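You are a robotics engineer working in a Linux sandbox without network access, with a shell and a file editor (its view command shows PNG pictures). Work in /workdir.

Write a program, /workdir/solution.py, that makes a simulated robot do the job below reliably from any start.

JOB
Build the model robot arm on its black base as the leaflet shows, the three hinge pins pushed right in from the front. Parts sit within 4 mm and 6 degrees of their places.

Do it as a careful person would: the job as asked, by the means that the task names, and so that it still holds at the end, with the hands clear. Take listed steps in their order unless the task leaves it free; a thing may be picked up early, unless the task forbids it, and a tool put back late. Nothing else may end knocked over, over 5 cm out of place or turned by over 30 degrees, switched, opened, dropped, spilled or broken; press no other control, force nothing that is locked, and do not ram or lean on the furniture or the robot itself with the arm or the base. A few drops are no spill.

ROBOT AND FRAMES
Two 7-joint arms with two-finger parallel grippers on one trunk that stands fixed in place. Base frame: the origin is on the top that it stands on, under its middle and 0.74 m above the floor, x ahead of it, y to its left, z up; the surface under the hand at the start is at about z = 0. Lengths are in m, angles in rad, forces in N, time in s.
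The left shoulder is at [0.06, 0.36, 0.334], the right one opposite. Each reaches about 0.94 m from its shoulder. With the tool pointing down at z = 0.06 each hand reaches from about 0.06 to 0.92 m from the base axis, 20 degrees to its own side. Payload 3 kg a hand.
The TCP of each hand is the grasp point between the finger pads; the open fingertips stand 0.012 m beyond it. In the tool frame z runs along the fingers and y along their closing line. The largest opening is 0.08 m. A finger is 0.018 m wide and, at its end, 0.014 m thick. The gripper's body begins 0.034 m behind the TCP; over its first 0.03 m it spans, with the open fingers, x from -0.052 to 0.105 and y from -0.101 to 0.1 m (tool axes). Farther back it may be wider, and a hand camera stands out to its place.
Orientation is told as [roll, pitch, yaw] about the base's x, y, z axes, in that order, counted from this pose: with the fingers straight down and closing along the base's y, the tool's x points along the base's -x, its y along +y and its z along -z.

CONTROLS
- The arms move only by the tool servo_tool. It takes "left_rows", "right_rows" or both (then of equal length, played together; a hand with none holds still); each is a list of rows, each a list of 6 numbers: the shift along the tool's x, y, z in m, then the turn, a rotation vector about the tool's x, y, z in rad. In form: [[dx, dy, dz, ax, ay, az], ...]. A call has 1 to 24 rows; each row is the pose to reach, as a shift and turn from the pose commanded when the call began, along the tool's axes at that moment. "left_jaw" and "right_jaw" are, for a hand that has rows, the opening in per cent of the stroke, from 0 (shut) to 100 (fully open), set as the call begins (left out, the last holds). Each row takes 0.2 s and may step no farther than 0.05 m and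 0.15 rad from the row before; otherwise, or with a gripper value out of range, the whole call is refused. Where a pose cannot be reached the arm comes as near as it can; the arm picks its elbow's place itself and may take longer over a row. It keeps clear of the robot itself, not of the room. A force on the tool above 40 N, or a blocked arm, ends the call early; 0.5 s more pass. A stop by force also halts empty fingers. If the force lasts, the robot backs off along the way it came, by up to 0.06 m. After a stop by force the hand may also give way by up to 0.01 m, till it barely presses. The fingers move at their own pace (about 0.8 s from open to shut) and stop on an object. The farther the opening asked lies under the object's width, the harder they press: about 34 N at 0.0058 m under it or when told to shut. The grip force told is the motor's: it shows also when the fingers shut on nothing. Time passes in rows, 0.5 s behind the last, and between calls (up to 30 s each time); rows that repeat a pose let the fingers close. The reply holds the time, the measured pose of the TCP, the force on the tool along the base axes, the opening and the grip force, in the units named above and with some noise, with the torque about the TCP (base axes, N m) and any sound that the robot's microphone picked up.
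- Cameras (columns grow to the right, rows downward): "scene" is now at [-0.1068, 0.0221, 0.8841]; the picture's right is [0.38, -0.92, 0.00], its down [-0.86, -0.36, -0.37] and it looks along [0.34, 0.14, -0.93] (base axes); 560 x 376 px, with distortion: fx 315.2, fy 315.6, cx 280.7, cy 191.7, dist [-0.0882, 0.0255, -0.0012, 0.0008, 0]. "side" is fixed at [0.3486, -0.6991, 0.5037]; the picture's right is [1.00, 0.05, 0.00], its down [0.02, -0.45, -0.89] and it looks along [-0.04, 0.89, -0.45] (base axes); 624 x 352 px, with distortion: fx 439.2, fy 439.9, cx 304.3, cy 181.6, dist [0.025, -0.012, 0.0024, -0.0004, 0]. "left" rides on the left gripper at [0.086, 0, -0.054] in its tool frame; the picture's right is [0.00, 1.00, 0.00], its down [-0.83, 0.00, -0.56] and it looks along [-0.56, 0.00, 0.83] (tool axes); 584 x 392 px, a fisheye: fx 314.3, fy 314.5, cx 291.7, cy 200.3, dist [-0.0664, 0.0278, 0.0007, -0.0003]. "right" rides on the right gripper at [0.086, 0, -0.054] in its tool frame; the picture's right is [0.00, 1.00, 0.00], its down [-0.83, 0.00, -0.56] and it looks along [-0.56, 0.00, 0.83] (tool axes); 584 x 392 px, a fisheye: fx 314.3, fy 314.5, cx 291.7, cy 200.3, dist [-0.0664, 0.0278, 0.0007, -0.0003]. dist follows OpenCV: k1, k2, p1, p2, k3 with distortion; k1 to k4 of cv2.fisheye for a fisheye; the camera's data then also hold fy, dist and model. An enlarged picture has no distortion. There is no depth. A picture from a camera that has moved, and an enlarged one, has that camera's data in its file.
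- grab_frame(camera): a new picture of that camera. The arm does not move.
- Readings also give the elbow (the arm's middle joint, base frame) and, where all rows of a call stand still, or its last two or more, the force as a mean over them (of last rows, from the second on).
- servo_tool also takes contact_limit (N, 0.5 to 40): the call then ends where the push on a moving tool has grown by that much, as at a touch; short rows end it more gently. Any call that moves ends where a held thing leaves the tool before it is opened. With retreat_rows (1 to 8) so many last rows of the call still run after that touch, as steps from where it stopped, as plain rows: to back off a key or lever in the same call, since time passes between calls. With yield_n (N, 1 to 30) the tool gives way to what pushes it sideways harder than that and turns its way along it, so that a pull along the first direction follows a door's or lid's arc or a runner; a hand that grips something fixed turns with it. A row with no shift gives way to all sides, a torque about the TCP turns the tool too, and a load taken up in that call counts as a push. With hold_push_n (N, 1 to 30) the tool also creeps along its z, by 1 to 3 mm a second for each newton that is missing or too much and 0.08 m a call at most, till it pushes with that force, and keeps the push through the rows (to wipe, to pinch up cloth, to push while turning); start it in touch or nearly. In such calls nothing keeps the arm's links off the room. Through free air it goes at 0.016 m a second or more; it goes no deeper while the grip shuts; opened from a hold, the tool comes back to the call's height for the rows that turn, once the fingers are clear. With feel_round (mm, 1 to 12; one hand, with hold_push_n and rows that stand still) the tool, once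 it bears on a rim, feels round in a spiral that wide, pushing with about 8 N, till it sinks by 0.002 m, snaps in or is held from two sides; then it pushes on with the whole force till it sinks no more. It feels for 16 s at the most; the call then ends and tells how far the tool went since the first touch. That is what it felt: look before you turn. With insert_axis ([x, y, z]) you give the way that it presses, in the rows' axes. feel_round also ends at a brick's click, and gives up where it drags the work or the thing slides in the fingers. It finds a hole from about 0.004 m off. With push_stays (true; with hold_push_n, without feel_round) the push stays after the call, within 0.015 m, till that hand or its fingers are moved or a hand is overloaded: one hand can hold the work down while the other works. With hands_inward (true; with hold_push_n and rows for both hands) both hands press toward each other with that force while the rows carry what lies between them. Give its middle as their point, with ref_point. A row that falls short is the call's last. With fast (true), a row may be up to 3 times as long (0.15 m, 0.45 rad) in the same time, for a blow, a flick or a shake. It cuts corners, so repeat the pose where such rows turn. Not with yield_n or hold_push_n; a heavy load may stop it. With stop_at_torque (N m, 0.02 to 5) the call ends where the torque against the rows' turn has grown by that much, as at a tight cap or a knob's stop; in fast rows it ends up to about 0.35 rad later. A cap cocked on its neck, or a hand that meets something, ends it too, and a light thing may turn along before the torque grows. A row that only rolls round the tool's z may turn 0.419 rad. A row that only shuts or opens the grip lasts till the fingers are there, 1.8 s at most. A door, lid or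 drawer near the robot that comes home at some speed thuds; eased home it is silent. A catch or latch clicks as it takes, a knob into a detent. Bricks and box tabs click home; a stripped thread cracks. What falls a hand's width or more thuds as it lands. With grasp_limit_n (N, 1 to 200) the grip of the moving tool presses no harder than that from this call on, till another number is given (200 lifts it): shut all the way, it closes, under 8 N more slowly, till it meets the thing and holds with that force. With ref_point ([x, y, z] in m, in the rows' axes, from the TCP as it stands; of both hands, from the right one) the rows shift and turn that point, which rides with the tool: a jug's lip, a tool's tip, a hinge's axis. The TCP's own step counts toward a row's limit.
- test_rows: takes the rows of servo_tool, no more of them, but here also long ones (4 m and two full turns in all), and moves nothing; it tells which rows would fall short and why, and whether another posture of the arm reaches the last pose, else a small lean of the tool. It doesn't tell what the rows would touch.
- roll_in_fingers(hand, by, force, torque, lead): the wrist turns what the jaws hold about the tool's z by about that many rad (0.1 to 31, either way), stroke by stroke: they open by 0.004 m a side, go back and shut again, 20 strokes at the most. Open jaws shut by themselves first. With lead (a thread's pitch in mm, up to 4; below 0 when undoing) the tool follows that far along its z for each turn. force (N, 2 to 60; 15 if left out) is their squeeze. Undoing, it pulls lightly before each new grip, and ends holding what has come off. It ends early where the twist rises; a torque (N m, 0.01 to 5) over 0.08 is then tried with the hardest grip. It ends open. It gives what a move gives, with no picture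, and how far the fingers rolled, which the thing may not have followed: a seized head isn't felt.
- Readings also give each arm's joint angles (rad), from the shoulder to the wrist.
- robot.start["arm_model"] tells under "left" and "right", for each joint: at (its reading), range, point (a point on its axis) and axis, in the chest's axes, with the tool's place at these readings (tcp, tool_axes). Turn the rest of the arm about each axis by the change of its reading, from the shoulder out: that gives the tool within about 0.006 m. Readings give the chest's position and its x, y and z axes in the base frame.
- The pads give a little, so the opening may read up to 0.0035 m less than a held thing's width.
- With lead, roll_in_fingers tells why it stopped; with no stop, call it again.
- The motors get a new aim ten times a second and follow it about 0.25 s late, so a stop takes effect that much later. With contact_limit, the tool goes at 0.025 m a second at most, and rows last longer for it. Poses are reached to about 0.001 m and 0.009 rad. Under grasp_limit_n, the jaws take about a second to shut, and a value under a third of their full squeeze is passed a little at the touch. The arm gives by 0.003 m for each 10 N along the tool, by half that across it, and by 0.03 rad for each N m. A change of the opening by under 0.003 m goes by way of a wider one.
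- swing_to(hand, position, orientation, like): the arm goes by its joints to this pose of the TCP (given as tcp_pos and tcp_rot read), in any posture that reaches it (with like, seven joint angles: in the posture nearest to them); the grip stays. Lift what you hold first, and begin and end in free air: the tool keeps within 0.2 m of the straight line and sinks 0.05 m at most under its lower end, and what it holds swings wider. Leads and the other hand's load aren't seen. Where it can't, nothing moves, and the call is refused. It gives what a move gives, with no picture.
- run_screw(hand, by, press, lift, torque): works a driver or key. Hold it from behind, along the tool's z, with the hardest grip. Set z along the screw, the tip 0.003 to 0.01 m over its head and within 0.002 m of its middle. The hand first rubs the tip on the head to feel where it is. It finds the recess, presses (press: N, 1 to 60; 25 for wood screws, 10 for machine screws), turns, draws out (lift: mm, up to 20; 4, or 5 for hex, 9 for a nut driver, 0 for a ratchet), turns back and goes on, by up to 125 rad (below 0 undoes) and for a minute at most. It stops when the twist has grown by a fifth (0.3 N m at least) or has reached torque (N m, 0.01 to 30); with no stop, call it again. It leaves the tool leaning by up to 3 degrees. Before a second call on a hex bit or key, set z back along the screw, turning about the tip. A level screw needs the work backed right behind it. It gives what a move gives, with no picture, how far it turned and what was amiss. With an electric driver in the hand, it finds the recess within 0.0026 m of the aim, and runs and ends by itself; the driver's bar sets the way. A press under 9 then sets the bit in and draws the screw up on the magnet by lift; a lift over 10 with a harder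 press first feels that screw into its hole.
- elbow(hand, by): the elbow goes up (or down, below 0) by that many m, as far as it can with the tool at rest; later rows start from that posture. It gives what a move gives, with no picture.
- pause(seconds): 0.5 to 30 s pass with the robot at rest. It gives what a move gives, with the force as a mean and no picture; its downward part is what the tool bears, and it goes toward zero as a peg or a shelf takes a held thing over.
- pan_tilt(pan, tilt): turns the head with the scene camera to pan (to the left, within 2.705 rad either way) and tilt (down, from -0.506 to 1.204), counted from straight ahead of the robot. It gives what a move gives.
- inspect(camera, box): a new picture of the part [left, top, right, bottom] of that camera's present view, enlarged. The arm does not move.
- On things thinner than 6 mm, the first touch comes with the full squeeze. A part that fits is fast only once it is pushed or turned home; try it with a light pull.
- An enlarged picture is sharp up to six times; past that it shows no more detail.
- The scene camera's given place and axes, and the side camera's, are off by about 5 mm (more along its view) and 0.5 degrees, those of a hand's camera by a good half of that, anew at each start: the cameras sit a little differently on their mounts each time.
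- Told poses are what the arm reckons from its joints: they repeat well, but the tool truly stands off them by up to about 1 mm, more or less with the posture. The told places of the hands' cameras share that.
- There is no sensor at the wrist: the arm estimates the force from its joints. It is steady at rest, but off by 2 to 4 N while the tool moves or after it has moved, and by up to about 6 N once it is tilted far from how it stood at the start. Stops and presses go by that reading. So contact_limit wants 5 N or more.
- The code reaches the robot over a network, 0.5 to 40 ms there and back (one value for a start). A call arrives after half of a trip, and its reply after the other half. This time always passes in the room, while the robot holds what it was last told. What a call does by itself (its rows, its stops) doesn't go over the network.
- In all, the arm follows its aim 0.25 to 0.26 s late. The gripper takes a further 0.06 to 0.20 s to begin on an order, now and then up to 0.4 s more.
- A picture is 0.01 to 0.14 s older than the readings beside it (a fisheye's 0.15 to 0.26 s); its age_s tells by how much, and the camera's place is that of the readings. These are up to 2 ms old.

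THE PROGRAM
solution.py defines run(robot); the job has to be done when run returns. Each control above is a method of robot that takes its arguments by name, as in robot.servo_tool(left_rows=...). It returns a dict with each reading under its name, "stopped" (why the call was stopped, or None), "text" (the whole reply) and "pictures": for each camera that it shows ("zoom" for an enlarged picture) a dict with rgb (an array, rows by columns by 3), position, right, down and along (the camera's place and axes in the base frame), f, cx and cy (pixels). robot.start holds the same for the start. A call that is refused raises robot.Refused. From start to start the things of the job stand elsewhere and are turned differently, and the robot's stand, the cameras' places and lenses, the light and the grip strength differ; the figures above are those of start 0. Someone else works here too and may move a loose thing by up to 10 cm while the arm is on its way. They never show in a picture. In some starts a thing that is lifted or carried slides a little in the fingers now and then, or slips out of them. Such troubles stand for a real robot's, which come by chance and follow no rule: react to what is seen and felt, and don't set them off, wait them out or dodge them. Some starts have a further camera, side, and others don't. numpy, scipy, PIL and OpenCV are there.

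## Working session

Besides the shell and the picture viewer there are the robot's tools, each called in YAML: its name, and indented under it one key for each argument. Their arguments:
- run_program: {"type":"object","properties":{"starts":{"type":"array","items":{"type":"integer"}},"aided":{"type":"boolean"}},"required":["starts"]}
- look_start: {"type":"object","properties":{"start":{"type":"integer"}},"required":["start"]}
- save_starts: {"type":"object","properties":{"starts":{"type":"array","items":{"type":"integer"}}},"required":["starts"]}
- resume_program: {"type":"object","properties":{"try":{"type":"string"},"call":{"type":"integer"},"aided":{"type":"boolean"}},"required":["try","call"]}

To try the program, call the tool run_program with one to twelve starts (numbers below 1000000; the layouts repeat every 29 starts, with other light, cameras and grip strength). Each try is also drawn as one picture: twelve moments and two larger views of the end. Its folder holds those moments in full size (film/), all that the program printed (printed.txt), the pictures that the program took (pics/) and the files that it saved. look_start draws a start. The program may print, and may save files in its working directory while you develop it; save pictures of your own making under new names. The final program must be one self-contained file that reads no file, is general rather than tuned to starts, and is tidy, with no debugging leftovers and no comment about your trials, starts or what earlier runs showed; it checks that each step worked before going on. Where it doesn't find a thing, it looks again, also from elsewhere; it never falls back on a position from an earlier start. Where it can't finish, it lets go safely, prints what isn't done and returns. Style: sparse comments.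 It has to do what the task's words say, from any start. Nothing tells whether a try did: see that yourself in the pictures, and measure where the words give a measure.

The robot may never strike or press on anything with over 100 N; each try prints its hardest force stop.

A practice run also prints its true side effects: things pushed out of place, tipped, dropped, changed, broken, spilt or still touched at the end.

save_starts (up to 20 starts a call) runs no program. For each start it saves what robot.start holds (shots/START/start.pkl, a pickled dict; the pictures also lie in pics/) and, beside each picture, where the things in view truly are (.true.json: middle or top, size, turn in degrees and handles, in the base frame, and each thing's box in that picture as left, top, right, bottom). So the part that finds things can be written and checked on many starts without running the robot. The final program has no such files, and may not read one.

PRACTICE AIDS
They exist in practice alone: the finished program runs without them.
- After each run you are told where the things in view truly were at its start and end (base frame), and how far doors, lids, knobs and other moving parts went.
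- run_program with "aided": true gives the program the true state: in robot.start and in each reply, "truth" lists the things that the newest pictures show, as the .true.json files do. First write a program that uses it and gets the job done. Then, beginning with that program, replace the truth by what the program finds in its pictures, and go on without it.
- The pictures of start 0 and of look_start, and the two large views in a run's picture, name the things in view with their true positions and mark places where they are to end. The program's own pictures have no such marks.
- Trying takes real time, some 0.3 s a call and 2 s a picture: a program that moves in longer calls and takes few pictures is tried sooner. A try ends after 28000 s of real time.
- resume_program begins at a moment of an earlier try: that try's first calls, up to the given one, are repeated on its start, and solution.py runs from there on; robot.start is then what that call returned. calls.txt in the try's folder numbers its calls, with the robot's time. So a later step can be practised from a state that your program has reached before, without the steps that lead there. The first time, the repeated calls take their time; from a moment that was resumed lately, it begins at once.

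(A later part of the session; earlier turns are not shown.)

```bash
cd /workdir && cat src/c_vision.py src/d_body.py
```

```text
# ---------------------------------------------------------------- pictures and edge fitting

class Picture:
    """An undistorted picture with its camera's pose; one that is only planned has no colours."""

    def __init__(self, rgb, T, f, centre):
        self.rgb, self.T, self.f, self.centre = rgb, T, f, np.asarray(centre, float)
        self.size = np.array(rgb.shape[1::-1])
        self.levels, self.blind = {}, None

    @property
    def eye(self):
        return self.T[:3, 3]

    @property
    def matrix(self):
        return np.array([[self.f, 0, self.centre[0]], [0, self.f, self.centre[1]], [0, 0, 1]]) @ self.T[:3, :3].T

    def project(self, points):
        v = (points - self.eye) @ self.T[:3, :3]
        return self.f * v[..., :2] / np.maximum(v[..., 2:], 1e-3) + self.centre

    def rays(self, pixels):
        v = (np.asarray(pixels, float) - self.centre) / self.f
        return np.concatenate([v, np.ones_like(v[..., :1])], -1) @ self.T[:3, :3].T

    def ground(self, pixels, height=0.0):
        ray = self.rays(pixels)
        return self.eye + ray * (height - self.eye[2]) / np.minimum(ray[..., 2:], -1e-3)

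    def shows(self, points, border=3):
        uv = self.project(points)
        inside = ((uv > border) & (uv < self.size - 1 - border)).all(-1)
        if self.blind is not None:
            inside[inside] = ~self.blind[tuple(uv[inside].astype(int).T[::-1])]
        return inside

    def cut(self, points, border):
        """The piece of the picture round the points."""
        uv, border = self.project(points), border / self.pixel(points.mean(0))
        (left, top), (right, bottom) = low, _ = np.clip([uv.min(0) - border, uv.max(0) + border], [(0, 0), (8, 8)],
                                                        [self.size - 8, self.size]).astype(int)
        piece = Picture(self.rgb[top:bottom, left:right], self.T, self.f, self.centre - low)
        piece.blind = self.blind[top:bottom, left:right]
        return piece

    def pixel(self, point):
        return (point - self.eye) @ self.T[:3, 2] / self.f

    def gradients(self, blur):
        if blur not in self.levels:
            smooth = cv2.GaussianBlur(self.rgb.astype(np.float32), (0, 0), blur)
            gx, gy = (cv2.Sobel(smooth, cv2.CV_32F, a, 1 - a, scale=blur / 3.2) for a in (1, 0))
            floor = np.percentile(np.linalg.norm(gx[::5, ::5], axis=2), 40)
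            self.levels[blur] = gx, gy, 1.0 + 1.5 * floor
        return self.levels[blur]


def sample(image, uv):
    uv = np.asarray(uv, np.float32)
    return cv2.remap(image, uv[..., 0], uv[..., 1], cv2.INTER_LINEAR, borderMode=cv2.BORDER_REPLICATE)


class Edges:
    """A shape's visible edge points in one picture, each with the picture's edges found across it."""

    def __init__(self, picture, shape, T, reach, hiders=(), count=500):
        self.picture = picture
        self.pixel = picture.pixel(apply(T, shape.middle))
        spacing = max(3 * self.pixel, shape.radius * 16 / count)
        local, tangent, outward, rim = shape.outline(apply(inv(T), picture.eye), spacing)
        points = apply(T, local)
        seen = picture.shows(points)
        for other, place in hiders:
            seen[seen] = ~other.hides(apply(inv(place), points[seen]), apply(inv(place), picture.eye))
        along = picture.project(points + MM * tangent @ T[:3, :3].T) - picture.project(points)
        seen &= np.linalg.norm(along, axis=1) > 0.25 * MM / self.pixel
        self.local, self.rim, points, along = local[seen], rim[seen], points[seen], unit(along[seen])
        self.uv, self.normal = picture.project(points), along[:, ::-1] * [1, -1]
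        self.side = np.sign(dot(picture.project(points + MM * outward[seen] @ T[:3, :3].T) - self.uv, self.normal))
        self.found, self.weight = np.zeros((len(points), 1)), np.ones((len(points), 1))
        if len(points) and picture.rgb.size:
            self.search(along, max(reach / self.pixel, 4.0))

    def search(self, along, reach):
        blur = 1.0 if reach < 12 else 1.6 if reach < 30 else 2.6
        gx, gy, floor = self.picture.gradients(blur)
        step = 0.8 * blur
        offsets = np.arange(-int(reach / step) - 1, int(reach / step) + 2) * step
        line = self.uv[:, None] + offsets[:, None] * self.normal[:, None]
        gx, gy = (sum(sample(g, line + k * blur * along[:, None]) for k in (-1.5, 0, 1.5)) / 3 for g in (gx, gy))
        nx, ny = self.normal.T[:, :, None, None].astype(np.float32)
        across = np.linalg.norm(gx * nx + gy * ny, axis=2)
        clean = np.maximum(across - 1.5 * np.linalg.norm(gx * ny - gy * nx, axis=2) - 0.5 * floor, 0)
        a, b, c = across[:, :-2], across[:, 1:-1], across[:, 2:]
        strength = np.where((b > a) & (b >= c), clean[:, 1:-1], 0)
        place = offsets[1:-1] + step * 0.5 * (c - a) / np.maximum(2 * b - a - c, 1e-6)
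        best = np.argsort(-strength, axis=1)[:, :5]
        strength, self.found = np.take_along_axis(strength, best, 1), np.take_along_axis(place, best, 1)
        self.weight = strength / (strength + 2 * floor) * (0.4 + 0.6 * strength / (strength.max(1, keepdims=True) + 1e-6))

    def match(self, T, sigma):
        """Offset in m from each point to its likely edge, and how sure that is."""
        now = dot(self.picture.project(apply(T, self.local)) - self.uv, self.normal)
        miss = (self.found - now[:, None]) * self.pixel
        weight = self.weight * np.exp(-0.5 * (miss / max(sigma, 1.1 * self.pixel)) ** 2)
        total = weight.sum(1)
        return (weight * miss).sum(1) / (total + 1e-9), total / (total + 0.15)

    def slopes(self, T, about):
        points = apply(T, self.local)
        R = self.picture.T[:3, :3]
        v = (points - self.picture.eye) @ R
        g = np.c_[self.normal, -dot(self.normal, v[:, :2]) / v[:, 2]] @ R.T * (self.picture.f * self.pixel / v[:, 2:])
        return np.c_[g, np.cross(points - about, g)]


def spread(shift, angle, axes=None):
    """Information matrix of a pose known to within shift (mm) and angle (degrees) along the given axes."""
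    A = np.kron(np.eye(2), np.eye(3) if axes is None else axes)
    return A @ np.diag(np.r_[np.ones(3) * shift * MM, np.ones(3) * angle * DEG] ** -2) @ A.T


FIXED = spread(0.001, 0.0001)


def lever(offset):
    """Turns a twist about one point into the same twist about a point that far away."""
    A = np.eye(6)
    A[:3, 3:] = np.cross(offset, np.eye(3))
    return A


class Guess:
    """A shape, where it is thought to be and how firmly; a fit moves T and fills in the rest."""

    def __init__(self, shape, T, prior, about=None):
        self.shape, self.T, self.start, self.prior = shape, T, T, prior
        self.about = apply(T, shape.middle) if about is None else about
        self.edges, self.info, self.tolerance = [], np.zeros((6, 6)), MM

    @property
    def seen(self):
        return sum(len(e.local) for e in self.edges)

    def score(self, choose=lambda e: e.rim > -2):
        """The share of the chosen edge points that lie on an edge of a picture."""
        sure = np.concatenate([e.match(self.T, self.tolerance)[1][choose(e)] for e in self.edges])
        return float(np.minimum(sure / 0.6, 1).mean()) if len(sure) > 5 else 0.0

    def support(self):
        return (self.score() - 0.6) * self.seen

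    def refuted(self, least=0.6):
        return self.seen > 30 and self.score() < least


class View:
    """A picture, what may hide things in it, and how firmly its camera's pose is known."""

    def __init__(self, picture, hiders=(), prior=FIXED):
        self.picture, self.hiders, self.prior = copy.copy(picture), list(hiders), prior
        self.start, self.about = picture.T, picture.eye


def trace(guesses, views, reach, count):
    for guess in guesses:
        others = [(g.shape, g.T) for g in guesses if g is not guess]
        guess.edges = [Edges(v.picture, guess.shape, guess.T, reach, v.hiders + others, count) for v in views]


def fit(guesses, views, reach=4 * MM, count=500, finest=0.0):
    """Moves shapes and cameras together till the shapes' edges lie on the pictures' edges."""
    while True:
        trace(guesses, views, reach, count)
        pixel = min(e.pixel for guess in guesses for e in guess.edges)
        for sigma in np.geomspace(reach / 2, reach / 5, 5):
            moves = np.linalg.solve(*equations(guesses, views, sigma)).reshape(-1, 6)
            for guess, move in zip(guesses, moves):
                guess.T = twisted(guess.T, move, guess.about)
            for view, move in zip(views, moves[len(guesses):]):
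                view.picture.T = twisted(view.picture.T, move, view.about)
        if reach <= max(4.5 * pixel, finest):
            break
        reach /= 2.2
    for guess in guesses:
        guess.tolerance = max(0.3 * MM, 1.1 * pixel, finest / 3)
    return guesses[0]


def best_fit(shape, starts, prior, views, hiders=(), about=None):
    """The fit that the views bear out best among those from several starts; the first one is the likeliest."""
    views = [View(view.picture, view.hiders + list(hiders)) for view in views]
    guesses = [fit([Guess(shape, T, prior, about)], views, 5 * MM, 300) for T in starts]
    best = max(guesses, key=Guess.support)
    note("    starts", [(round(g.score(), 2), g.seen) for g in guesses[:1] + [best]], guesses.index(best))  # dev
    return best if best.support() > guesses[0].support() + 0.03 * guesses[0].seen + 3 else guesses[0]


def equations(guesses, views, sigma):
    """The normal equations for small moves of all shapes and cameras."""
    n = len(guesses)
    info = block_diag(*[x.prior for x in guesses + views])
    pull = -info @ np.concatenate([twist_to(g.start, g.T, g.about) for g in guesses]
                                  + [twist_to(v.start, v.picture.T, v.about) for v in views])
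    for i, guess in enumerate(guesses):
        guess.info = np.zeros((6, 6))
        for k, (view, e) in enumerate(zip(views, guess.edges)):
            miss, sure = e.match(guess.T, sigma)
            J = e.slopes(guess.T, guess.about)
            # neighbouring points err alike, so many of them count for little more than a few
            weight = sure * 25 / max(len(miss), 100) / max(0.15 * MM, 0.6 * e.pixel, 0.3 * sigma) ** 2
            # one picture tells little of how far away a shape is, as its size and its edges are not known exactly
            sight = guess.about - view.about
            slack = np.c_[J[:, :3] @ sight * 0.004, e.side * max(0.15 * MM, 0.3 * e.pixel)]
            J = np.c_[J, -J @ lever(sight), miss, slack]
            H = (J * weight[:, None]).T @ J
            H = H[:13, :13] - H[:13, 13:] @ np.linalg.solve(H[13:, 13:] + np.eye(2), H[13:, :13])
            both = np.r_[6 * i:6 * i + 6, 6 * (n + k):6 * (n + k) + 6]
            guess.info += H[:6, :6]
            info[np.ix_(both, both)] += H[:12, :12]
            pull[both] += H[:12, 12]
    return info, pull


# ---------------------------------------------------------------- the robot's own build

UPPER_ARM, FORE_ARM, WRIST_TO_TCP = np.array([[0.0825, 0, 0.316], [-0.0825, 0, 0.384], [-0.088, 0, 0.207]])
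FINGERS_DOWN = np.diag([-1.0, 1.0, -1.0])
STROKE = 80 * MM

# balls (x, y, z, radius in mm) that cover each link of the right arm; the left arm is its mirror image
LINKS = (
    ((0, 0, -170, 58), (0, -5, -115, 58), (0, -30, -60, 58), (0, -35, 0, 58), (0, -72, 0, 57)),
    ((0, 35, 0, 58), (0, 72, 0, 57), (0, 30, 60, 58), (0, 5, 115, 58), (0, 0, 170, 57)),
    ((0, 0, 215, 57), (25, 15, 262, 57), (82, 28, 316, 54), (82, 58, 316, 52), (55, 35, 290, 54)),
    ((0, -28, 0, 54), (0, -58, 0, 52), (-35, -32, 35, 54), (-75, -8, 70, 56), (-82, 0, 115, 56)),
    ((0, 0, -220, 56), (0, 40, -185, 42), (0, 72, -150, 32), (0, 85, -110, 28), (0, 88, -70, 30), (0, 80, -25, 40),
     (0, 78, 0, 50), (0, 40, 0, 50)),
    ((0, -8, 0, 50), (-45, 0, -5, 48), (-88, 0, -38, 46), (-88, 0, 0, 48), (-88, 0, 45, 46)),
    ((0, 0, -135, 48),),
)
FOOT = ((0, 0, 105, 62), (0, 0, 50, 72), (-50, 0, 75, 66), (-100, 0, 60, 62), (-10, 62, 15, 34), (-10, -62, 15, 34),
        (-65, 58, 15, 34), (-65, -58, 15, 34), (-120, 50, 15, 34), (-120, -50, 15, 34), (40, 30, 10, 36),
        (40, -30, 10, 36), (12, 0, 111, 88))
MAST = ([(0, 0, 20, 62), (0, 0, 65, 40)] + [(x, 0, 95, 36) for x in range(-120, 61, 36)]
        + [(-0.3 * h, 0, 100 + h, 45) for h in range(30, 331, 50)] + [(-100, 0, z, 55) for z in range(480, 900, 70)]
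        + [(-110, 0, 890, 90)])
HAND_BALLS = ([(0, y, -52, 27) for y in range(-84, 85, 28)] + [(0, y, -80, 36) for y in range(-74, 75, 37)]
              + [(93, 0, -66, 26), (58, 0, -84, 20), (-38, 0, -64, 28), (0, -58, -122, 38), (0, 72, -120, 32),
                 (0, 0, -115, 46)])
FINGER_BALLS = ((0, 7, 4, 14), (0, 9, -12, 15), (0, 12, -27, 17))
HAND_SOLIDS = [
    Solid([(x * s, y * t, z) for x, y, z in ((18, 99, -34), (23, 101, -45), (31, 101, -75), (31, 98, -100))
           for s in (-1, 1) for t in (-1, 1)]),
    box((-53, -20), 16, (-82, -46)), box((76, 106), 14, (-84, -48)),
    prism([(20, -102), (20, -84), (80, -64), (90, -82)], 1, (-14, 14)), lathe([(45, -135), (45, -100)])]
FINGER = [(x * s, y, z) for x, z, ys in ((9, 12, (0, 14)), (10.5, -20, (0, 23)), (10.5, -34, (0, 23)))
          for y in ys for s in (-1, 1)]
HAND_SKIN = np.vstack([s.skin(12 * MM) for s in HAND_SOLIDS])
FINGER_SKIN = Solid(FINGER).skin(6 * MM)
MIRROR = np.array([1, -1, 1])


def both_fingers(points, width):
    points = points + [0, width / 2, 0]
    return np.vstack([points, points * MIRROR])


def hand_skin(width):
    return np.vstack([both_fingers(FINGER_SKIN, width), HAND_SKIN])


def hand_corners(width):
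    return np.vstack([both_fingers(FINGER_SKIN[::6], width), HAND_SKIN[::8]]
                     + [solid.corners for solid in HAND_SOLIDS[:3]])


def hand_shape(width):
    fingers = both_fingers((np.array(FINGER) * [1.1, 1.05, 1] + [0, -0.5, 0.8]) * MM, width).reshape(2, -1, 3) / MM
    shape = Hider(HAND_SOLIDS[:2] + [Solid(f) for f in fingers])
    shape.width = width  # dev
    return shape


def hand_balls(width, side):
    body, finger = np.array(HAND_BALLS) * MM, np.array(FINGER_BALLS) * MM
    fingers = np.c_[both_fingers(finger[:, :3], width), np.tile(finger[:, 3], 2)]
    return np.vstack([body * [1, side, 1, 1], fingers])


def carried(poses, points):
    return points @ np.swapaxes(poses[..., :3, :3], -1, -2) + poses[..., None, :3, 3]


class Arm:
    """The kinematics of one arm; joint angles come in arrays of one posture a row."""

    def __init__(self, start, name):
        model = start["arm_model"][name]
        self.name, self.shunned = name, []
        self.low, self.high = np.array(model["range"]).T
        self.shoulder = np.array(model["point"][0]) + start["chest position"]
        self.side = np.sign(model["axis"][0][2])
        self.signs = np.where(np.arange(7) % 2, 1, self.side)
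        self.links = [np.array(link) * MM * [1, self.side, 1, 1] for link in LINKS]
        self.radii = np.concatenate([link[:, 3] for link in self.links])
        self.owner = np.concatenate([[k] * len(link) for k, link in enumerate(self.links)])
        self.foot = np.array(FOOT) * MM + [*self.shoulder[:2], 0, 0]
        self.column = np.vstack([self.foot, [[*self.shoulder - h * EZ, 70 * MM] for h in (0, 0.055, 0.11, 0.17)]])

    def frames(self, q):
        q = np.atleast_2d(q) * self.signs
        R = [rz(q[:, 0])]
        for i in range(1, 7):
            R.append(R[-1] @ (ry if i % 2 else rz)(q[:, i]))
        shoulder = np.broadcast_to(self.shoulder, (len(q), 3))
        elbow = shoulder + R[2] @ UPPER_ARM
        wrist = elbow + R[3] @ FORE_ARM
        T = np.zeros((len(q), 7, 4, 4))
        T[..., :3, :3], T[..., 3, 3] = np.stack(R, 1), 1
        T[..., :3, 3] = np.stack([shoulder] * 3 + [elbow, wrist, wrist, wrist + R[5] @ WRIST_TO_TCP], 1)
        return T

    def tool(self, q):
        return self.frames(q)[0, 6]

    def balls(self, q, gear):
        """Middles (postures, balls) and radii of the balls of the arm and of the gear on its tool."""
        frames = self.frames(q)
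        middles = [carried(frames[:, k], link[:, :3]) for k, link in enumerate(self.links)]
        return np.concatenate(middles + [carried(frames[:, 6], gear[:, :3])], 1), np.r_[self.radii, gear[:, 3]]

    def filled(self, q, gear, margin=10 * MM):
        middles, radii = self.balls(q, gear)
        return np.vstack([np.c_[middles.reshape(-1, 3), np.tile(radii + margin, len(middles))], self.foot])

    def slack(self, q):
        return np.minimum(q - self.low, self.high - q).min(-1)

    def solve(self, poses, samples=48):
        """Postures that put the tool at the poses, for many angles of the last joint, and the pose each is for."""
        poses = np.reshape(poses, (-1, 4, 4))
        index = np.repeat(np.arange(len(poses)), samples)
        q7 = np.tile(np.linspace(self.low[6] + 0.1, self.high[6] - 0.1, samples), len(poses)) * self.side
        R6 = poses[index, :3, :3] @ rz(-q7)
        reach = poses[index, :3, 3] - R6 @ WRIST_TO_TCP - self.shoulder
        a, b = np.linalg.norm(UPPER_ARM), np.linalg.norm(FORE_ARM)
        cos4 = (dot(reach, reach) - a * a - b * b) / (2 * a * b)
        q4 = (np.arccos(np.clip(cos4, -1, 1)) + np.arctan2(UPPER_ARM[0], UPPER_ARM[2])
              - np.arctan2(FORE_ARM[0], FORE_ARM[2]))
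        in4, in6 = ry(-q4) @ UPPER_ARM + FORE_ARM, np.einsum("nji,nj->ni", R6, reach)
        sin5 = -in6[:, 1] / in4[:, 0]
        ok = (abs(cos4) < 0.985) & (abs(sin5) < 1)
        q7, R6, q4, in4, in6, q5 = q7[ok], R6[ok], q4[ok], in4[ok], in6[ok], np.arcsin(sin5[ok])
        found = []
        for q5 in (q5, np.copysign(np.pi, q5) - q5):
            q6 = np.arctan2(in4[:, 0] * np.cos(q5), in4[:, 2]) - np.arctan2(in6[:, 0], in6[:, 2])
            q6 = (q6 + 1.8) % (2 * np.pi) - 1.8
            R3 = R6 @ ry(-q6) @ rz(-q5) @ ry(-q4)
            for s in (1, -1):
                q1, q3 = np.arctan2(s * R3[:, 1, 2], s * R3[:, 0, 2]), np.arctan2(s * R3[:, 2, 1], -s * R3[:, 2, 0])
                found.append(np.c_[q1, s * np.arccos(np.clip(R3[:, 2, 2], -1, 1)), q3, q4, q5, q6, q7] * self.signs)
        q = np.vstack(found)
        inside = self.slack(q) > 0.06
        return q[inside], np.tile(index[ok], 4)[inside]

    def jacobian(self, frames):
        axes = np.where((np.arange(7) % 2)[:, None], frames[..., :3, 1], frames[..., :3, 2]) * self.signs[:, None]
        return np.concatenate([np.cross(axes, frames[:, 6:, :3, 3] - frames[..., :3, 3]), axes], 2).swapaxes(1, 2)

    def follow(self, q, poses):
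        """The postures that rows through these poses lead to, and whether they get there with ease."""
        q, trail, ok = np.atleast_2d(q), [], True
        for T in poses:
            before = q
            for _ in range(2):
                frames = self.frames(q)
                error = np.c_[T[:3, 3] - frames[:, 6, :3, 3], rotvec(T[:3, :3] @ frames[:, 6, :3, :3].swapaxes(1, 2))]
                J = self.jacobian(frames)
                q = q + (np.linalg.solve(J @ J.swapaxes(1, 2) + 1e-5 * np.eye(6), error[..., None]) * J).sum(1)
            ok = ok & (abs(error).max(1) < 0.006) & (abs(q - before).max(1) < 0.3) & (self.slack(q) > 0.05)
            trail.append(q)
        return np.stack(trail, 1), ok

    def nimbleness(self, q):
        """Small near postures from which the tool cannot move every way."""
        J = self.jacobian(self.frames(q)) * np.array([1, 1, 1, 0.3, 0.3, 0.3])[:, None]
        return np.linalg.svd(J, compute_uv=False)[:, -1]
```

```bash
cd /workdir && cat src/e_plan.py
```

```text
# ---------------------------------------------------------------- free space

AMPLE = 40 * MM


class Part:
    def __init__(self, kind, T, step=None):
        self.kind, self.T, self.step = kind, T, step
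        self.moves, self.due, self.examined = 0, None, len(kind.twins) == 1

    @property
    def middle(self):
        return apply(self.T, self.kind.shape.middle)

    @property
    def corners(self):
        return apply(self.T, self.kind.shape.corners)

    def same(self, kind, T):
        shift, angle = gap(self.T, kind.nearest(T, self.T))
        return kind is self.kind and shift < 10 * MM and angle < 20 * DEG


class Table:
    """How far it is to the things on the table other than the kit, given a map of how high they may be."""
    CELL, LAYER = 4 * MM, 8 * MM
    X, Y, Z = np.arange(-0.24, 1.0, CELL), np.arange(-1.0, 1.16, CELL), np.arange(0, 0.62, LAYER)
    CELLS = np.stack(np.meshgrid(X, Y, [0.0], indexing="ij"), -1)[:, :, 0]
    LEVELS = np.array([0, 16, 40, 70, 100, 140, 180, 225, 275, 370, 480, 1500]) * MM

    def __init__(self, height):
        self.field = np.full((len(self.Z), *height.shape), 255, np.uint8)
        for floor, level in zip(self.LEVELS, self.LEVELS[1:]):
            away = cv2.distanceTransform((height <= floor).astype(np.uint8), cv2.DIST_L2, 5).clip(0, 1000) * self.CELL
            for k in np.flatnonzero(self.Z < level + 0.13):
                if k == 0 or self.Z[k] > level:
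                    layer = (np.hypot(away, max(self.Z[k] - level, 0)) / MM).clip(0, 255).astype(np.uint8)
                np.minimum(self.field[k], layer, out=self.field[k])

    @classmethod
    def index(cls, x, y):
        return tuple(((v - axis[0]) / cls.CELL + 0.5).clip(0, len(axis) - 1).astype(int)
                     for v, axis in ((x, cls.X), (y, cls.Y)))

    def room(self, x, y, z):
        layer = (z / self.LAYER + 0.5).clip(0, len(self.Z) - 1).astype(int)
        return np.minimum(self.field[(layer, *self.index(x, y))] * MM, z)


class Obstacles:
    """The table and solids; each solid is taken as a box whose upright edges may be rounded."""

    def __init__(self, table, placed):
        self.table = table
        self.axes = np.reshape([T[:3, :3] for _, T in placed], (-1, 3, 3))
        self.middles = np.reshape([apply(T, solid.middle) for solid, T in placed], (-1, 3))
        self.halves = np.reshape([solid.half for solid, _ in placed], (-1, 3))
        self.roundings = [solid.rounding for solid, _ in placed]
        self.extents = np.einsum("nij,nj->ni", abs(self.axes), self.halves)

    def room(self, points, radii=0.0, ample=AMPLE):
        xyz = np.ascontiguousarray(points.reshape(-1, 3).T)
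        reach = ample + np.max(radii)
        room = self.table.room(*xyz) if self.table else np.full(xyz.shape[1], reach)
        lows, highs = self.middles - self.extents - reach, self.middles + self.extents + reach
        for k in np.flatnonzero(((lows < xyz.max(1)) & (highs > xyz.min(1))).all(1)):
            i = np.flatnonzero((xyz[2] < highs[k, 2]) & (xyz[1] > lows[k, 1]) & (xyz[1] < highs[k, 1])
                               & (xyz[0] > lows[k, 0]) & (xyz[0] < highs[k, 0]))
            if len(i):
                u, v, w = abs(self.axes[k].T @ (xyz[:, i] - self.middles[k, :, None])) - self.halves[k, :, None]
                r = self.roundings[k]
                room[i] = np.minimum(room[i], past_corner(past_corner(u + r, v + r) - r, w))
        return np.minimum(room.reshape(points.shape[:-1]) - radii, ample)


def past_corner(u, v):
    far = np.maximum(u, v)
    return np.where(np.minimum(u, v) > 0, np.sqrt(u * u + v * v), far)


def placed(parts):
    return [(solid, part.T) for part in parts for solid in part.kind.shape.solids]


def between_balls(points, radii, others, other_radii):
    points, others = points.astype(np.float32), others.astype(np.float32)
    square = dot(points, points)[..., None, :] - 2 * others @ points.swapaxes(-1, -2) + dot(others, others)[..., None]
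    return (np.sqrt(np.maximum(square, 0)) - other_radii[:, None].astype(np.float32)).min(-2) - radii


def moved_balls(T, balls):
    return np.c_[apply(T, balls[:, :3]), balls[:, 3]]


def load_balls(shape, T):
    """Balls that cover a shape at T."""
    balls = []
    for solid in shape.solids:
        counts = np.ceil(solid.half / (11 * MM)).astype(int)
        cell = solid.half / counts
        for index in np.ndindex(*counts):
            balls.append([*(solid.middle - solid.half + (2 * np.array(index) + 1) * cell), 0.85 * np.linalg.norm(cell)])
    return moved_balls(T, np.array(balls))


class Space:
    """What one arm has to keep clear of: obstacles, the rest of the robot, and itself."""
    LEVERS = np.array([0.75, 0.75, 0.5, 0.55, 0.25, 0.28, 0.14])

    def __init__(self, arm, obstacles, robot_balls):
        self.arm, self.obstacles, self.shy = arm, obstacles, 12 * MM
        self.others = np.vstack([robot_balls, (np.array(MAST) - [0, 0, 0, 8]) * MM])

    def room(self, q, gear, touching=False):
        """Clearance of each ball of the arm and of the gear on its tool; touching gear may near the obstacles."""
        arm, n = self.arm, len(self.arm.radii)
        (points, radii), owner = arm.balls(q, gear), np.r_[arm.owner, [7] * len(gear)]
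        room = np.full(points.shape[:2], AMPLE)
        span = slice(5, n if touching else None)
        room[:, span] = self.obstacles.room(points[:, span], radii[span])
        own = between_balls(points, radii, self.others[:, :3], self.others[:, 3])
        low = owner >= 4
        own[:, low] = np.minimum(own[:, low], between_balls(points[:, low], radii[low], arm.foot[:, :3], arm.foot[:, 3]))
        for moving, fixed in (((owner == 4) & (np.arange(len(owner)) > 21), owner <= 1),
                              (owner >= 5, owner <= 2), (owner == 7, (owner == 3) | (np.arange(len(owner)) == 20))):
            gaps = between_balls(points[:, moving], radii[moving], points[:, fixed], radii[fixed])
            own[:, moving] = np.minimum(own[:, moving], gaps)
        return np.minimum(room, own - self.shy)

    def route(self, start, goal, gear, margin=22 * MM):
        """Postures to swing through from start to goal, or None."""
        ends = np.array([start, goal])
        tight = self.room(ends, gear) - 2 * MM

        def length(a, b):
            return np.linalg.norm((a - b) * self.LEVERS, axis=-1)

        def free(q):
            ramp = 0.1 * np.maximum(length(q[:, None], ends) - 0.02, 0)
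            need = np.minimum((tight + ramp[..., None]).min(1), margin)
            return (self.room(q, gear) >= need).all(1)

        def clear(a, b):
            q = np.linspace(a, b, int(length(a, b) / 0.012) + 2)
            return free(q[2::5]).all() and free(q).all() if len(q) > 8 else free(q).all()

        def link(trees, q):
            """Joins q to a node of each tree that it can be reached from; a path if that links both trees."""
            chains = []
            for tree in trees:
                for chain in sorted(tree, key=lambda c: length(c[-1], q))[:2]:
                    if clear(chain[-1], q):
                        chains.append(chain + [q])
                        tree.append(chains[-1])
                        break
            return chains[0] + chains[1][-2::-1] if len(chains) == 2 else None

        if clear(start, goal):
            return self.split([start, goal])
        rng, trees = np.random.default_rng(0), ([[start]], [[goal]])
        for sigma in np.repeat([0.15, 0.25, 0.4, 0.6, 0.8], 3):
            q = start + rng.uniform(-0.1, 1.1, (60, 1)) * (goal - start) + rng.normal(0, sigma, (60, 7))
            q = np.clip(q, self.arm.low + 0.1, self.arm.high - 0.1)
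            q = q[free(q)]
            for via in q[np.argsort(length(q, start) + length(q, goal))[:14]]:
                path = link(trees, via)
                if path:
                    k = 0
                    while k < len(path) - 2:
                        del path[k + 1:next(j for j in range(len(path) - 1, k, -1) if j == k + 1 or clear(path[k], path[j]))]
                        k += 1
                    return self.split(path)
        return None

    def split(self, path):
        """Cuts a path into swings along which the tool keeps near a straight line."""
        out = []
        for a, b in zip(path, path[1:]):
            p = self.arm.frames(np.linspace(a, b, 17))[:, 6, :3, 3]
            astray = np.linalg.norm(p - np.linspace(p[0], p[-1], 17), axis=1).max()
            if astray > 0.14 or p[:, 2].min() < min(p[0, 2], p[-1, 2]) - 0.03:
                out += self.split([a, (a + b) / 2, b])
            else:
                out.append(b)
        return out


# ---------------------------------------------------------------- grips and reaches

PAD_MIDDLE = 3.5 * MM
PAD = np.array([(x, 0, z) for x in np.linspace(-8, 8, 17) for z in np.linspace(-4, 11, 9)]) * MM
SKEWS = np.array([0, -12, 12, -24, 24, -36, 36]) * DEG
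EASY = np.array([0, 0.1, 0, 2.0, 0, 1.05, -0.785])


def shortfall(value, enough):
    return np.maximum(1 - value / enough, 0) ** 2


class Grip:
    """The tool's pose in a part's frame."""

    def __init__(self, T, width, cost=0.0):
        self.T, self.width, self.cost = T, width, cost


@functools.cache
def grips_of(kind):
    grips, known = [], np.zeros((1, 4, 4))
    for pinch in kind.pinches:
        found = []
        for angle in np.arange(0, 360, 5 if kind.round else 10) * DEG:
            z = turn(pinch.axis * angle) @ (EX if pinch.axis[2] else EZ)
            for y in (pinch.axis, -pinch.axis):
                T = pose(np.c_[np.cross(y, z), y, z], pinch.middle - PAD_MIDDLE * z)
                if (kind.shape.distance(apply(T, both_fingers(FINGER_SKIN, pinch.width + 2 * MM))).min() > 0.5 * MM
                        and kind.shape.distance(apply(T, HAND_SKIN)).min() > 5 * MM):
                    found.append((T, (kind.shape.distance(apply(T, both_fingers(PAD, pinch.width))) < 0.4 * MM).mean()))
        best = max((touch for _, touch in found), default=0)
        for T, touch in found:
            if touch > 0.7 * best and abs(known - T).max((1, 2)).min() > 1e-4:
                grips.append(Grip(T, pinch.width, pinch.cost + 0.5 * (1 - touch / best)))
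                known = np.vstack([known, kind.turns @ T])
    return grips


def skewed(tools, skew):
    """Tool poses turned about the upright through their pads."""
    tools, pads = tools.copy(), tools[..., :3, 3] + PAD_MIDDLE * tools[..., :3, 2]
    tools[..., :3, :3] = rz(skew) @ tools[..., :3, :3]
    tools[..., :3, 3] = pads - PAD_MIDDLE * tools[..., :3, 2]
    return tools


def span(width, skew):
    """How far apart the pads stand on a part that lies askew between them."""
    return width / np.cos(skew) + 20 * MM * np.tan(abs(skew))


def skew_cost(skew):
    return (skew != 0) * 1.5 + 3 * abs(skew)


def lean_cost(poses):
    lean = np.arccos(np.clip(-poses[..., 2, 2], -1, 1))
    return np.where(lean < 101 * DEG, 0.35 * (lean / (45 * DEG)) ** 2, np.inf)


def posture_cost(arm, q):
    away = (q * arm.signs - EASY) * [0.1, 0.15, 0.2, 0.1, 0.15, 0.12, 0.1]
    return dot(away, away) + shortfall(arm.slack(q), 0.35)


def straight(A, B, step=20 * MM):
    shift, angle = gap(A, B)
    n = max(1, int(np.ceil(max(shift / step, angle / 0.1))))
    return [blend(A, B, (k + 1) / n) for k in range(n)]


def through(poses, step):
    return [poses[0]] + [T for A, B in zip(poses, poses[1:]) for T in straight(A, B, step)]


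class Reach:
    """A swing to the start of a trail of postures, then straight moves through before, T and after."""

    def __init__(self, before, T, after, opening, skew, trails, costs):
        self.before, self.T, self.after, self.opening, self.skew = before, T, after, opening, skew
        self.trails, self.costs, self.cost, self.trail = trails, costs, costs.min(), trails[costs.argmin()]


def squeeze_cost(room):
    """The cost of the room (poses, points) left round the fingers and round the hand's body."""
    fingers, body = room
    cost = 0.6 * shortfall(fingers, 6 * MM) + 2 * shortfall(body, 18 * MM)
    return np.where((fingers > MM) & (body > 4 * MM), cost, np.inf)


class Visit:
    """Ways for a hand to take a part at a pose, or to put it there; outward is the shift that frees the part.

    costs holds an estimate for each grip and each turn of the part; improve makes a grip's best one firmer."""

    def __init__(self, space, part, outward, taking, grips=None, askew=False):
        self.space, self.obstacles, self.part, self.outward, self.taking = space, space.obstacles, part, outward, taking
        self.grips = grips or grips_of(part.kind)
        self.own = np.array([grip.cost for grip in self.grips])
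        self.tools = (part.T @ part.kind.turns) @ np.array([grip.T for grip in self.grips])[:, None]
        self.itself = Obstacles(None, placed([part]))
        skews = SKEWS if askew and not part.kind.round and part.kind is not RING else SKEWS[:1]
        self.skews = np.repeat(skews, self.tools.shape[1])
        self.tools = np.concatenate([skewed(self.tools, skew) for skew in skews], 1)
        self.extra = np.broadcast_to(skew_cost(self.skews), self.tools.shape[:2])
        for T in space.arm.shunned:
            off = self.tools - T
            self.extra = self.extra + 1.5 * np.exp(-(off[..., :3, :3] ** 2).sum((2, 3)) / 0.4 - (off[..., 3] ** 2).sum(2) / 0.002)
        self.costs = lean_cost(self.tools) + 0.4 + self.extra
        self.least, self.stage, self.reaches = self.costs.min(1), np.zeros(len(self.grips), int), {}

    def squeeze(self, poses, points, fingers):
        room = self.obstacles.room(carried(poses, points), ample=18 * MM)
        return squeeze_cost((room[:, :fingers].min(1), room[:, fingers:].min(1)))

    def arm_cost(self, q, gear):
        arm, room = self.space.arm, self.space.room(q, gear, True).min(1)
        return (posture_cost(arm, q) + np.where(room > 0, 1.5 * shortfall(room, 30 * MM), np.inf)
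                + 2 * shortfall(arm.nimbleness(q), 0.09))

    def improve(self, g, most):
        """Works on grip g if it has not passed stage most yet; tells whether it did."""
        grip, costs, arm = self.grips[g], self.costs[g], self.space.arm
        live, k = np.flatnonzero(np.isfinite(costs)), costs.argmin()
        if self.stage[g] > most or (g, k) in self.reaches:
            return False
        if self.stage[g] == 0:
            costs[live] += self.squeeze(self.tools[g, live], hand_corners(grip.width + 7 * MM), 2 * len(FINGER_SKIN[::6]))
        elif self.stage[g] == 1:
            q, index = arm.solve(self.tools[g, live], 20 if len(live) > 2 else 48)
            least = np.full(len(live), np.inf)
            if len(q):
                np.minimum.at(least, index, self.arm_cost(q, hand_balls(grip.width, arm.side)))
            costs[live] += least - 0.45
        else:
            reach = self.reaches[g, k] = self.reach(self.tools[g, k], grip, self.skews[k])
            costs[k] = reach.cost - 0.4 + self.extra[g, k] if reach else np.inf
        self.least[g], self.stage[g] = costs.min(), min(self.stage[g] + 1, 2)
        return True

    def hand_cost(self, poses, width, empty):
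        """The cost of passing through these poses with the fingers that far apart."""
        poses, skin = np.array(through(poses, 13 * MM)), hand_skin(width)
        if empty and self.itself.room(carried(poses, skin), ample=2 * MM).min() < 1.5 * MM:
            return np.inf
        return self.squeeze(poses, skin, 2 * len(FINGER_SKIN)).max()

    def loaded_path(self, T, grip):
        """The way from T out into free air with the part in the hand, and its cost."""
        free = shifted(T, self.outward)
        cost, best = self.hand_cost([T, free], grip.width, False), (np.inf, None)
        load = load_balls(self.part.kind.shape, free @ inv(grip.T))
        hand = moved_balls(free, hand_balls(grip.width, 1))
        back = -T[:3, 2]
        for k, way in enumerate((unit(self.outward), back, EZ, unit(back * [1, 1, 0.1])) if cost < np.inf else ()):
            shifts = np.linspace(0, 40 * MM, 4)[:, None, None] * way
            room = self.obstacles.room(load[:, :3] + shifts, load[:, 3]).min(1)
            end = min(room[-1], self.obstacles.room(hand[:, :3] + shifts[-1], hand[:, 3]).min())
            extra = 0.05 * k + 0.6 * shortfall(end, 25 * MM)
            if room.min() > min(room[0] - MM, 5 * MM) and cost + extra < best[0] - 0.05:
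                away = shifted(free, shifts[-1, 0])
                total = max(cost, self.hand_cost([free, away], grip.width, False)) + extra
                best = min(best, (total, [free, away]), key=lambda b: b[0])
        return best

    def empty_path(self, T, width):
        """The way from T out into free air with open fingers, their opening, and its cost."""
        best = (np.inf, None, None)
        for k, way in enumerate((-T[:3, 2], unit(self.outward), EZ)):
            for spare, extra in ((9, 0), (6, 0.1), (3.5, 0.35)):
                if extra + 0.2 * k < best[0] - 0.1:
                    opening, away = min(width + 2 * spare * MM, STROKE), shifted(T, 75 * MM * way)
                    total = self.hand_cost([T, away], opening, True) + extra + 0.2 * k
                    best = min(best, (total, [away], opening), key=lambda b: b[0])
        return best

    def reach(self, T, grip, skew):
        if skew:
            swept = apply(T @ inv(grip.T), self.part.kind.shape.points[::10])
            if self.obstacles.room(np.c_[swept[:, :2], np.maximum(swept[:, 2], 8 * MM)]).min() < 3 * MM:
                return None
        first, loaded = self.loaded_path(T, grip)
        second, empty, opening = self.empty_path(T, span(grip.width, skew)) if loaded else (np.inf, None, None)
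        if not empty:
            return None
        before, after = (empty, loaded) if self.taking else (loaded[::-1], empty)
        arm, gear = self.space.arm, hand_balls(opening, self.space.arm.side)
        q = arm.solve(before[0])[0]
        costs = self.arm_cost(q, gear) if len(q) else np.array([np.inf])
        if costs.min() == np.inf:
            return None
        trails, ok = arm.follow(q[np.argsort(costs)[:min(14, np.isfinite(costs).sum())]],
                                through(before + [T] + after, 30 * MM))
        if not ok.any():
            return None
        costs = self.arm_cost(trails[ok].reshape(-1, 7), gear).reshape(ok.sum(), -1).max(1)
        costs += max(first, second) + 0.3 * min(first, second) + lean_cost(T)
        return Reach(before, T, after, opening, skew, trails[ok], costs) if costs.min() < np.inf else None


class Transfer:
    """One grip for the visits of a leg: to take a part, to put it somewhere, or both."""

    def __init__(self, leg, g):
        self.hand, self.grip, self.part, self.goal = leg[0].space.arm, leg[0].grips[g], leg[0].part, leg[-1].part
        take, put = self.take, self.put = [v.reaches[g, v.costs[g].argmin()] for v in (leg[0], leg[-1])]
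        if len(leg) > 1:
            costs = take.costs[:, None] + put.costs + 0.06 * abs(take.trails[:, None, -1] - put.trails[:, 0]).sum(2)
            i, k = np.unravel_index(costs.argmin(), costs.shape)
            take.trail, put.trail = take.trails[i], put.trails[k]
        else:
            put.trail = put.trails[np.argmin(put.costs + 0.06 * abs(put.trails[:, 0] - self.hand.q).sum(1))]


def cheapest(options, limit):
    """The cost and the transfers of the best option; an option is an extra cost and the legs to go one by one."""

    def totals(leg):
        return leg[0].own + sum(visit.least for visit in leg)

    def total(n):
        return options[n][0] + sum(totals(leg).min() for leg in options[n][1])

    queue = sorted((total(n), n) for n in range(len(options)))
    while queue and queue[0][0] < limit:
        cost, n = queue[0]
        chosen = [(leg, totals(leg).argmin()) for leg in options[n][1]]
        if total(n) <= cost and not any(visit.improve(g, stage) for stage in range(3)
                                        for leg, g in chosen[::-1] for visit in leg[::-1]):
            return total(n), [Transfer(leg, g) for leg, g in chosen]
        heapq.heapreplace(queue, (total(n), n))
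    return np.inf, None
```

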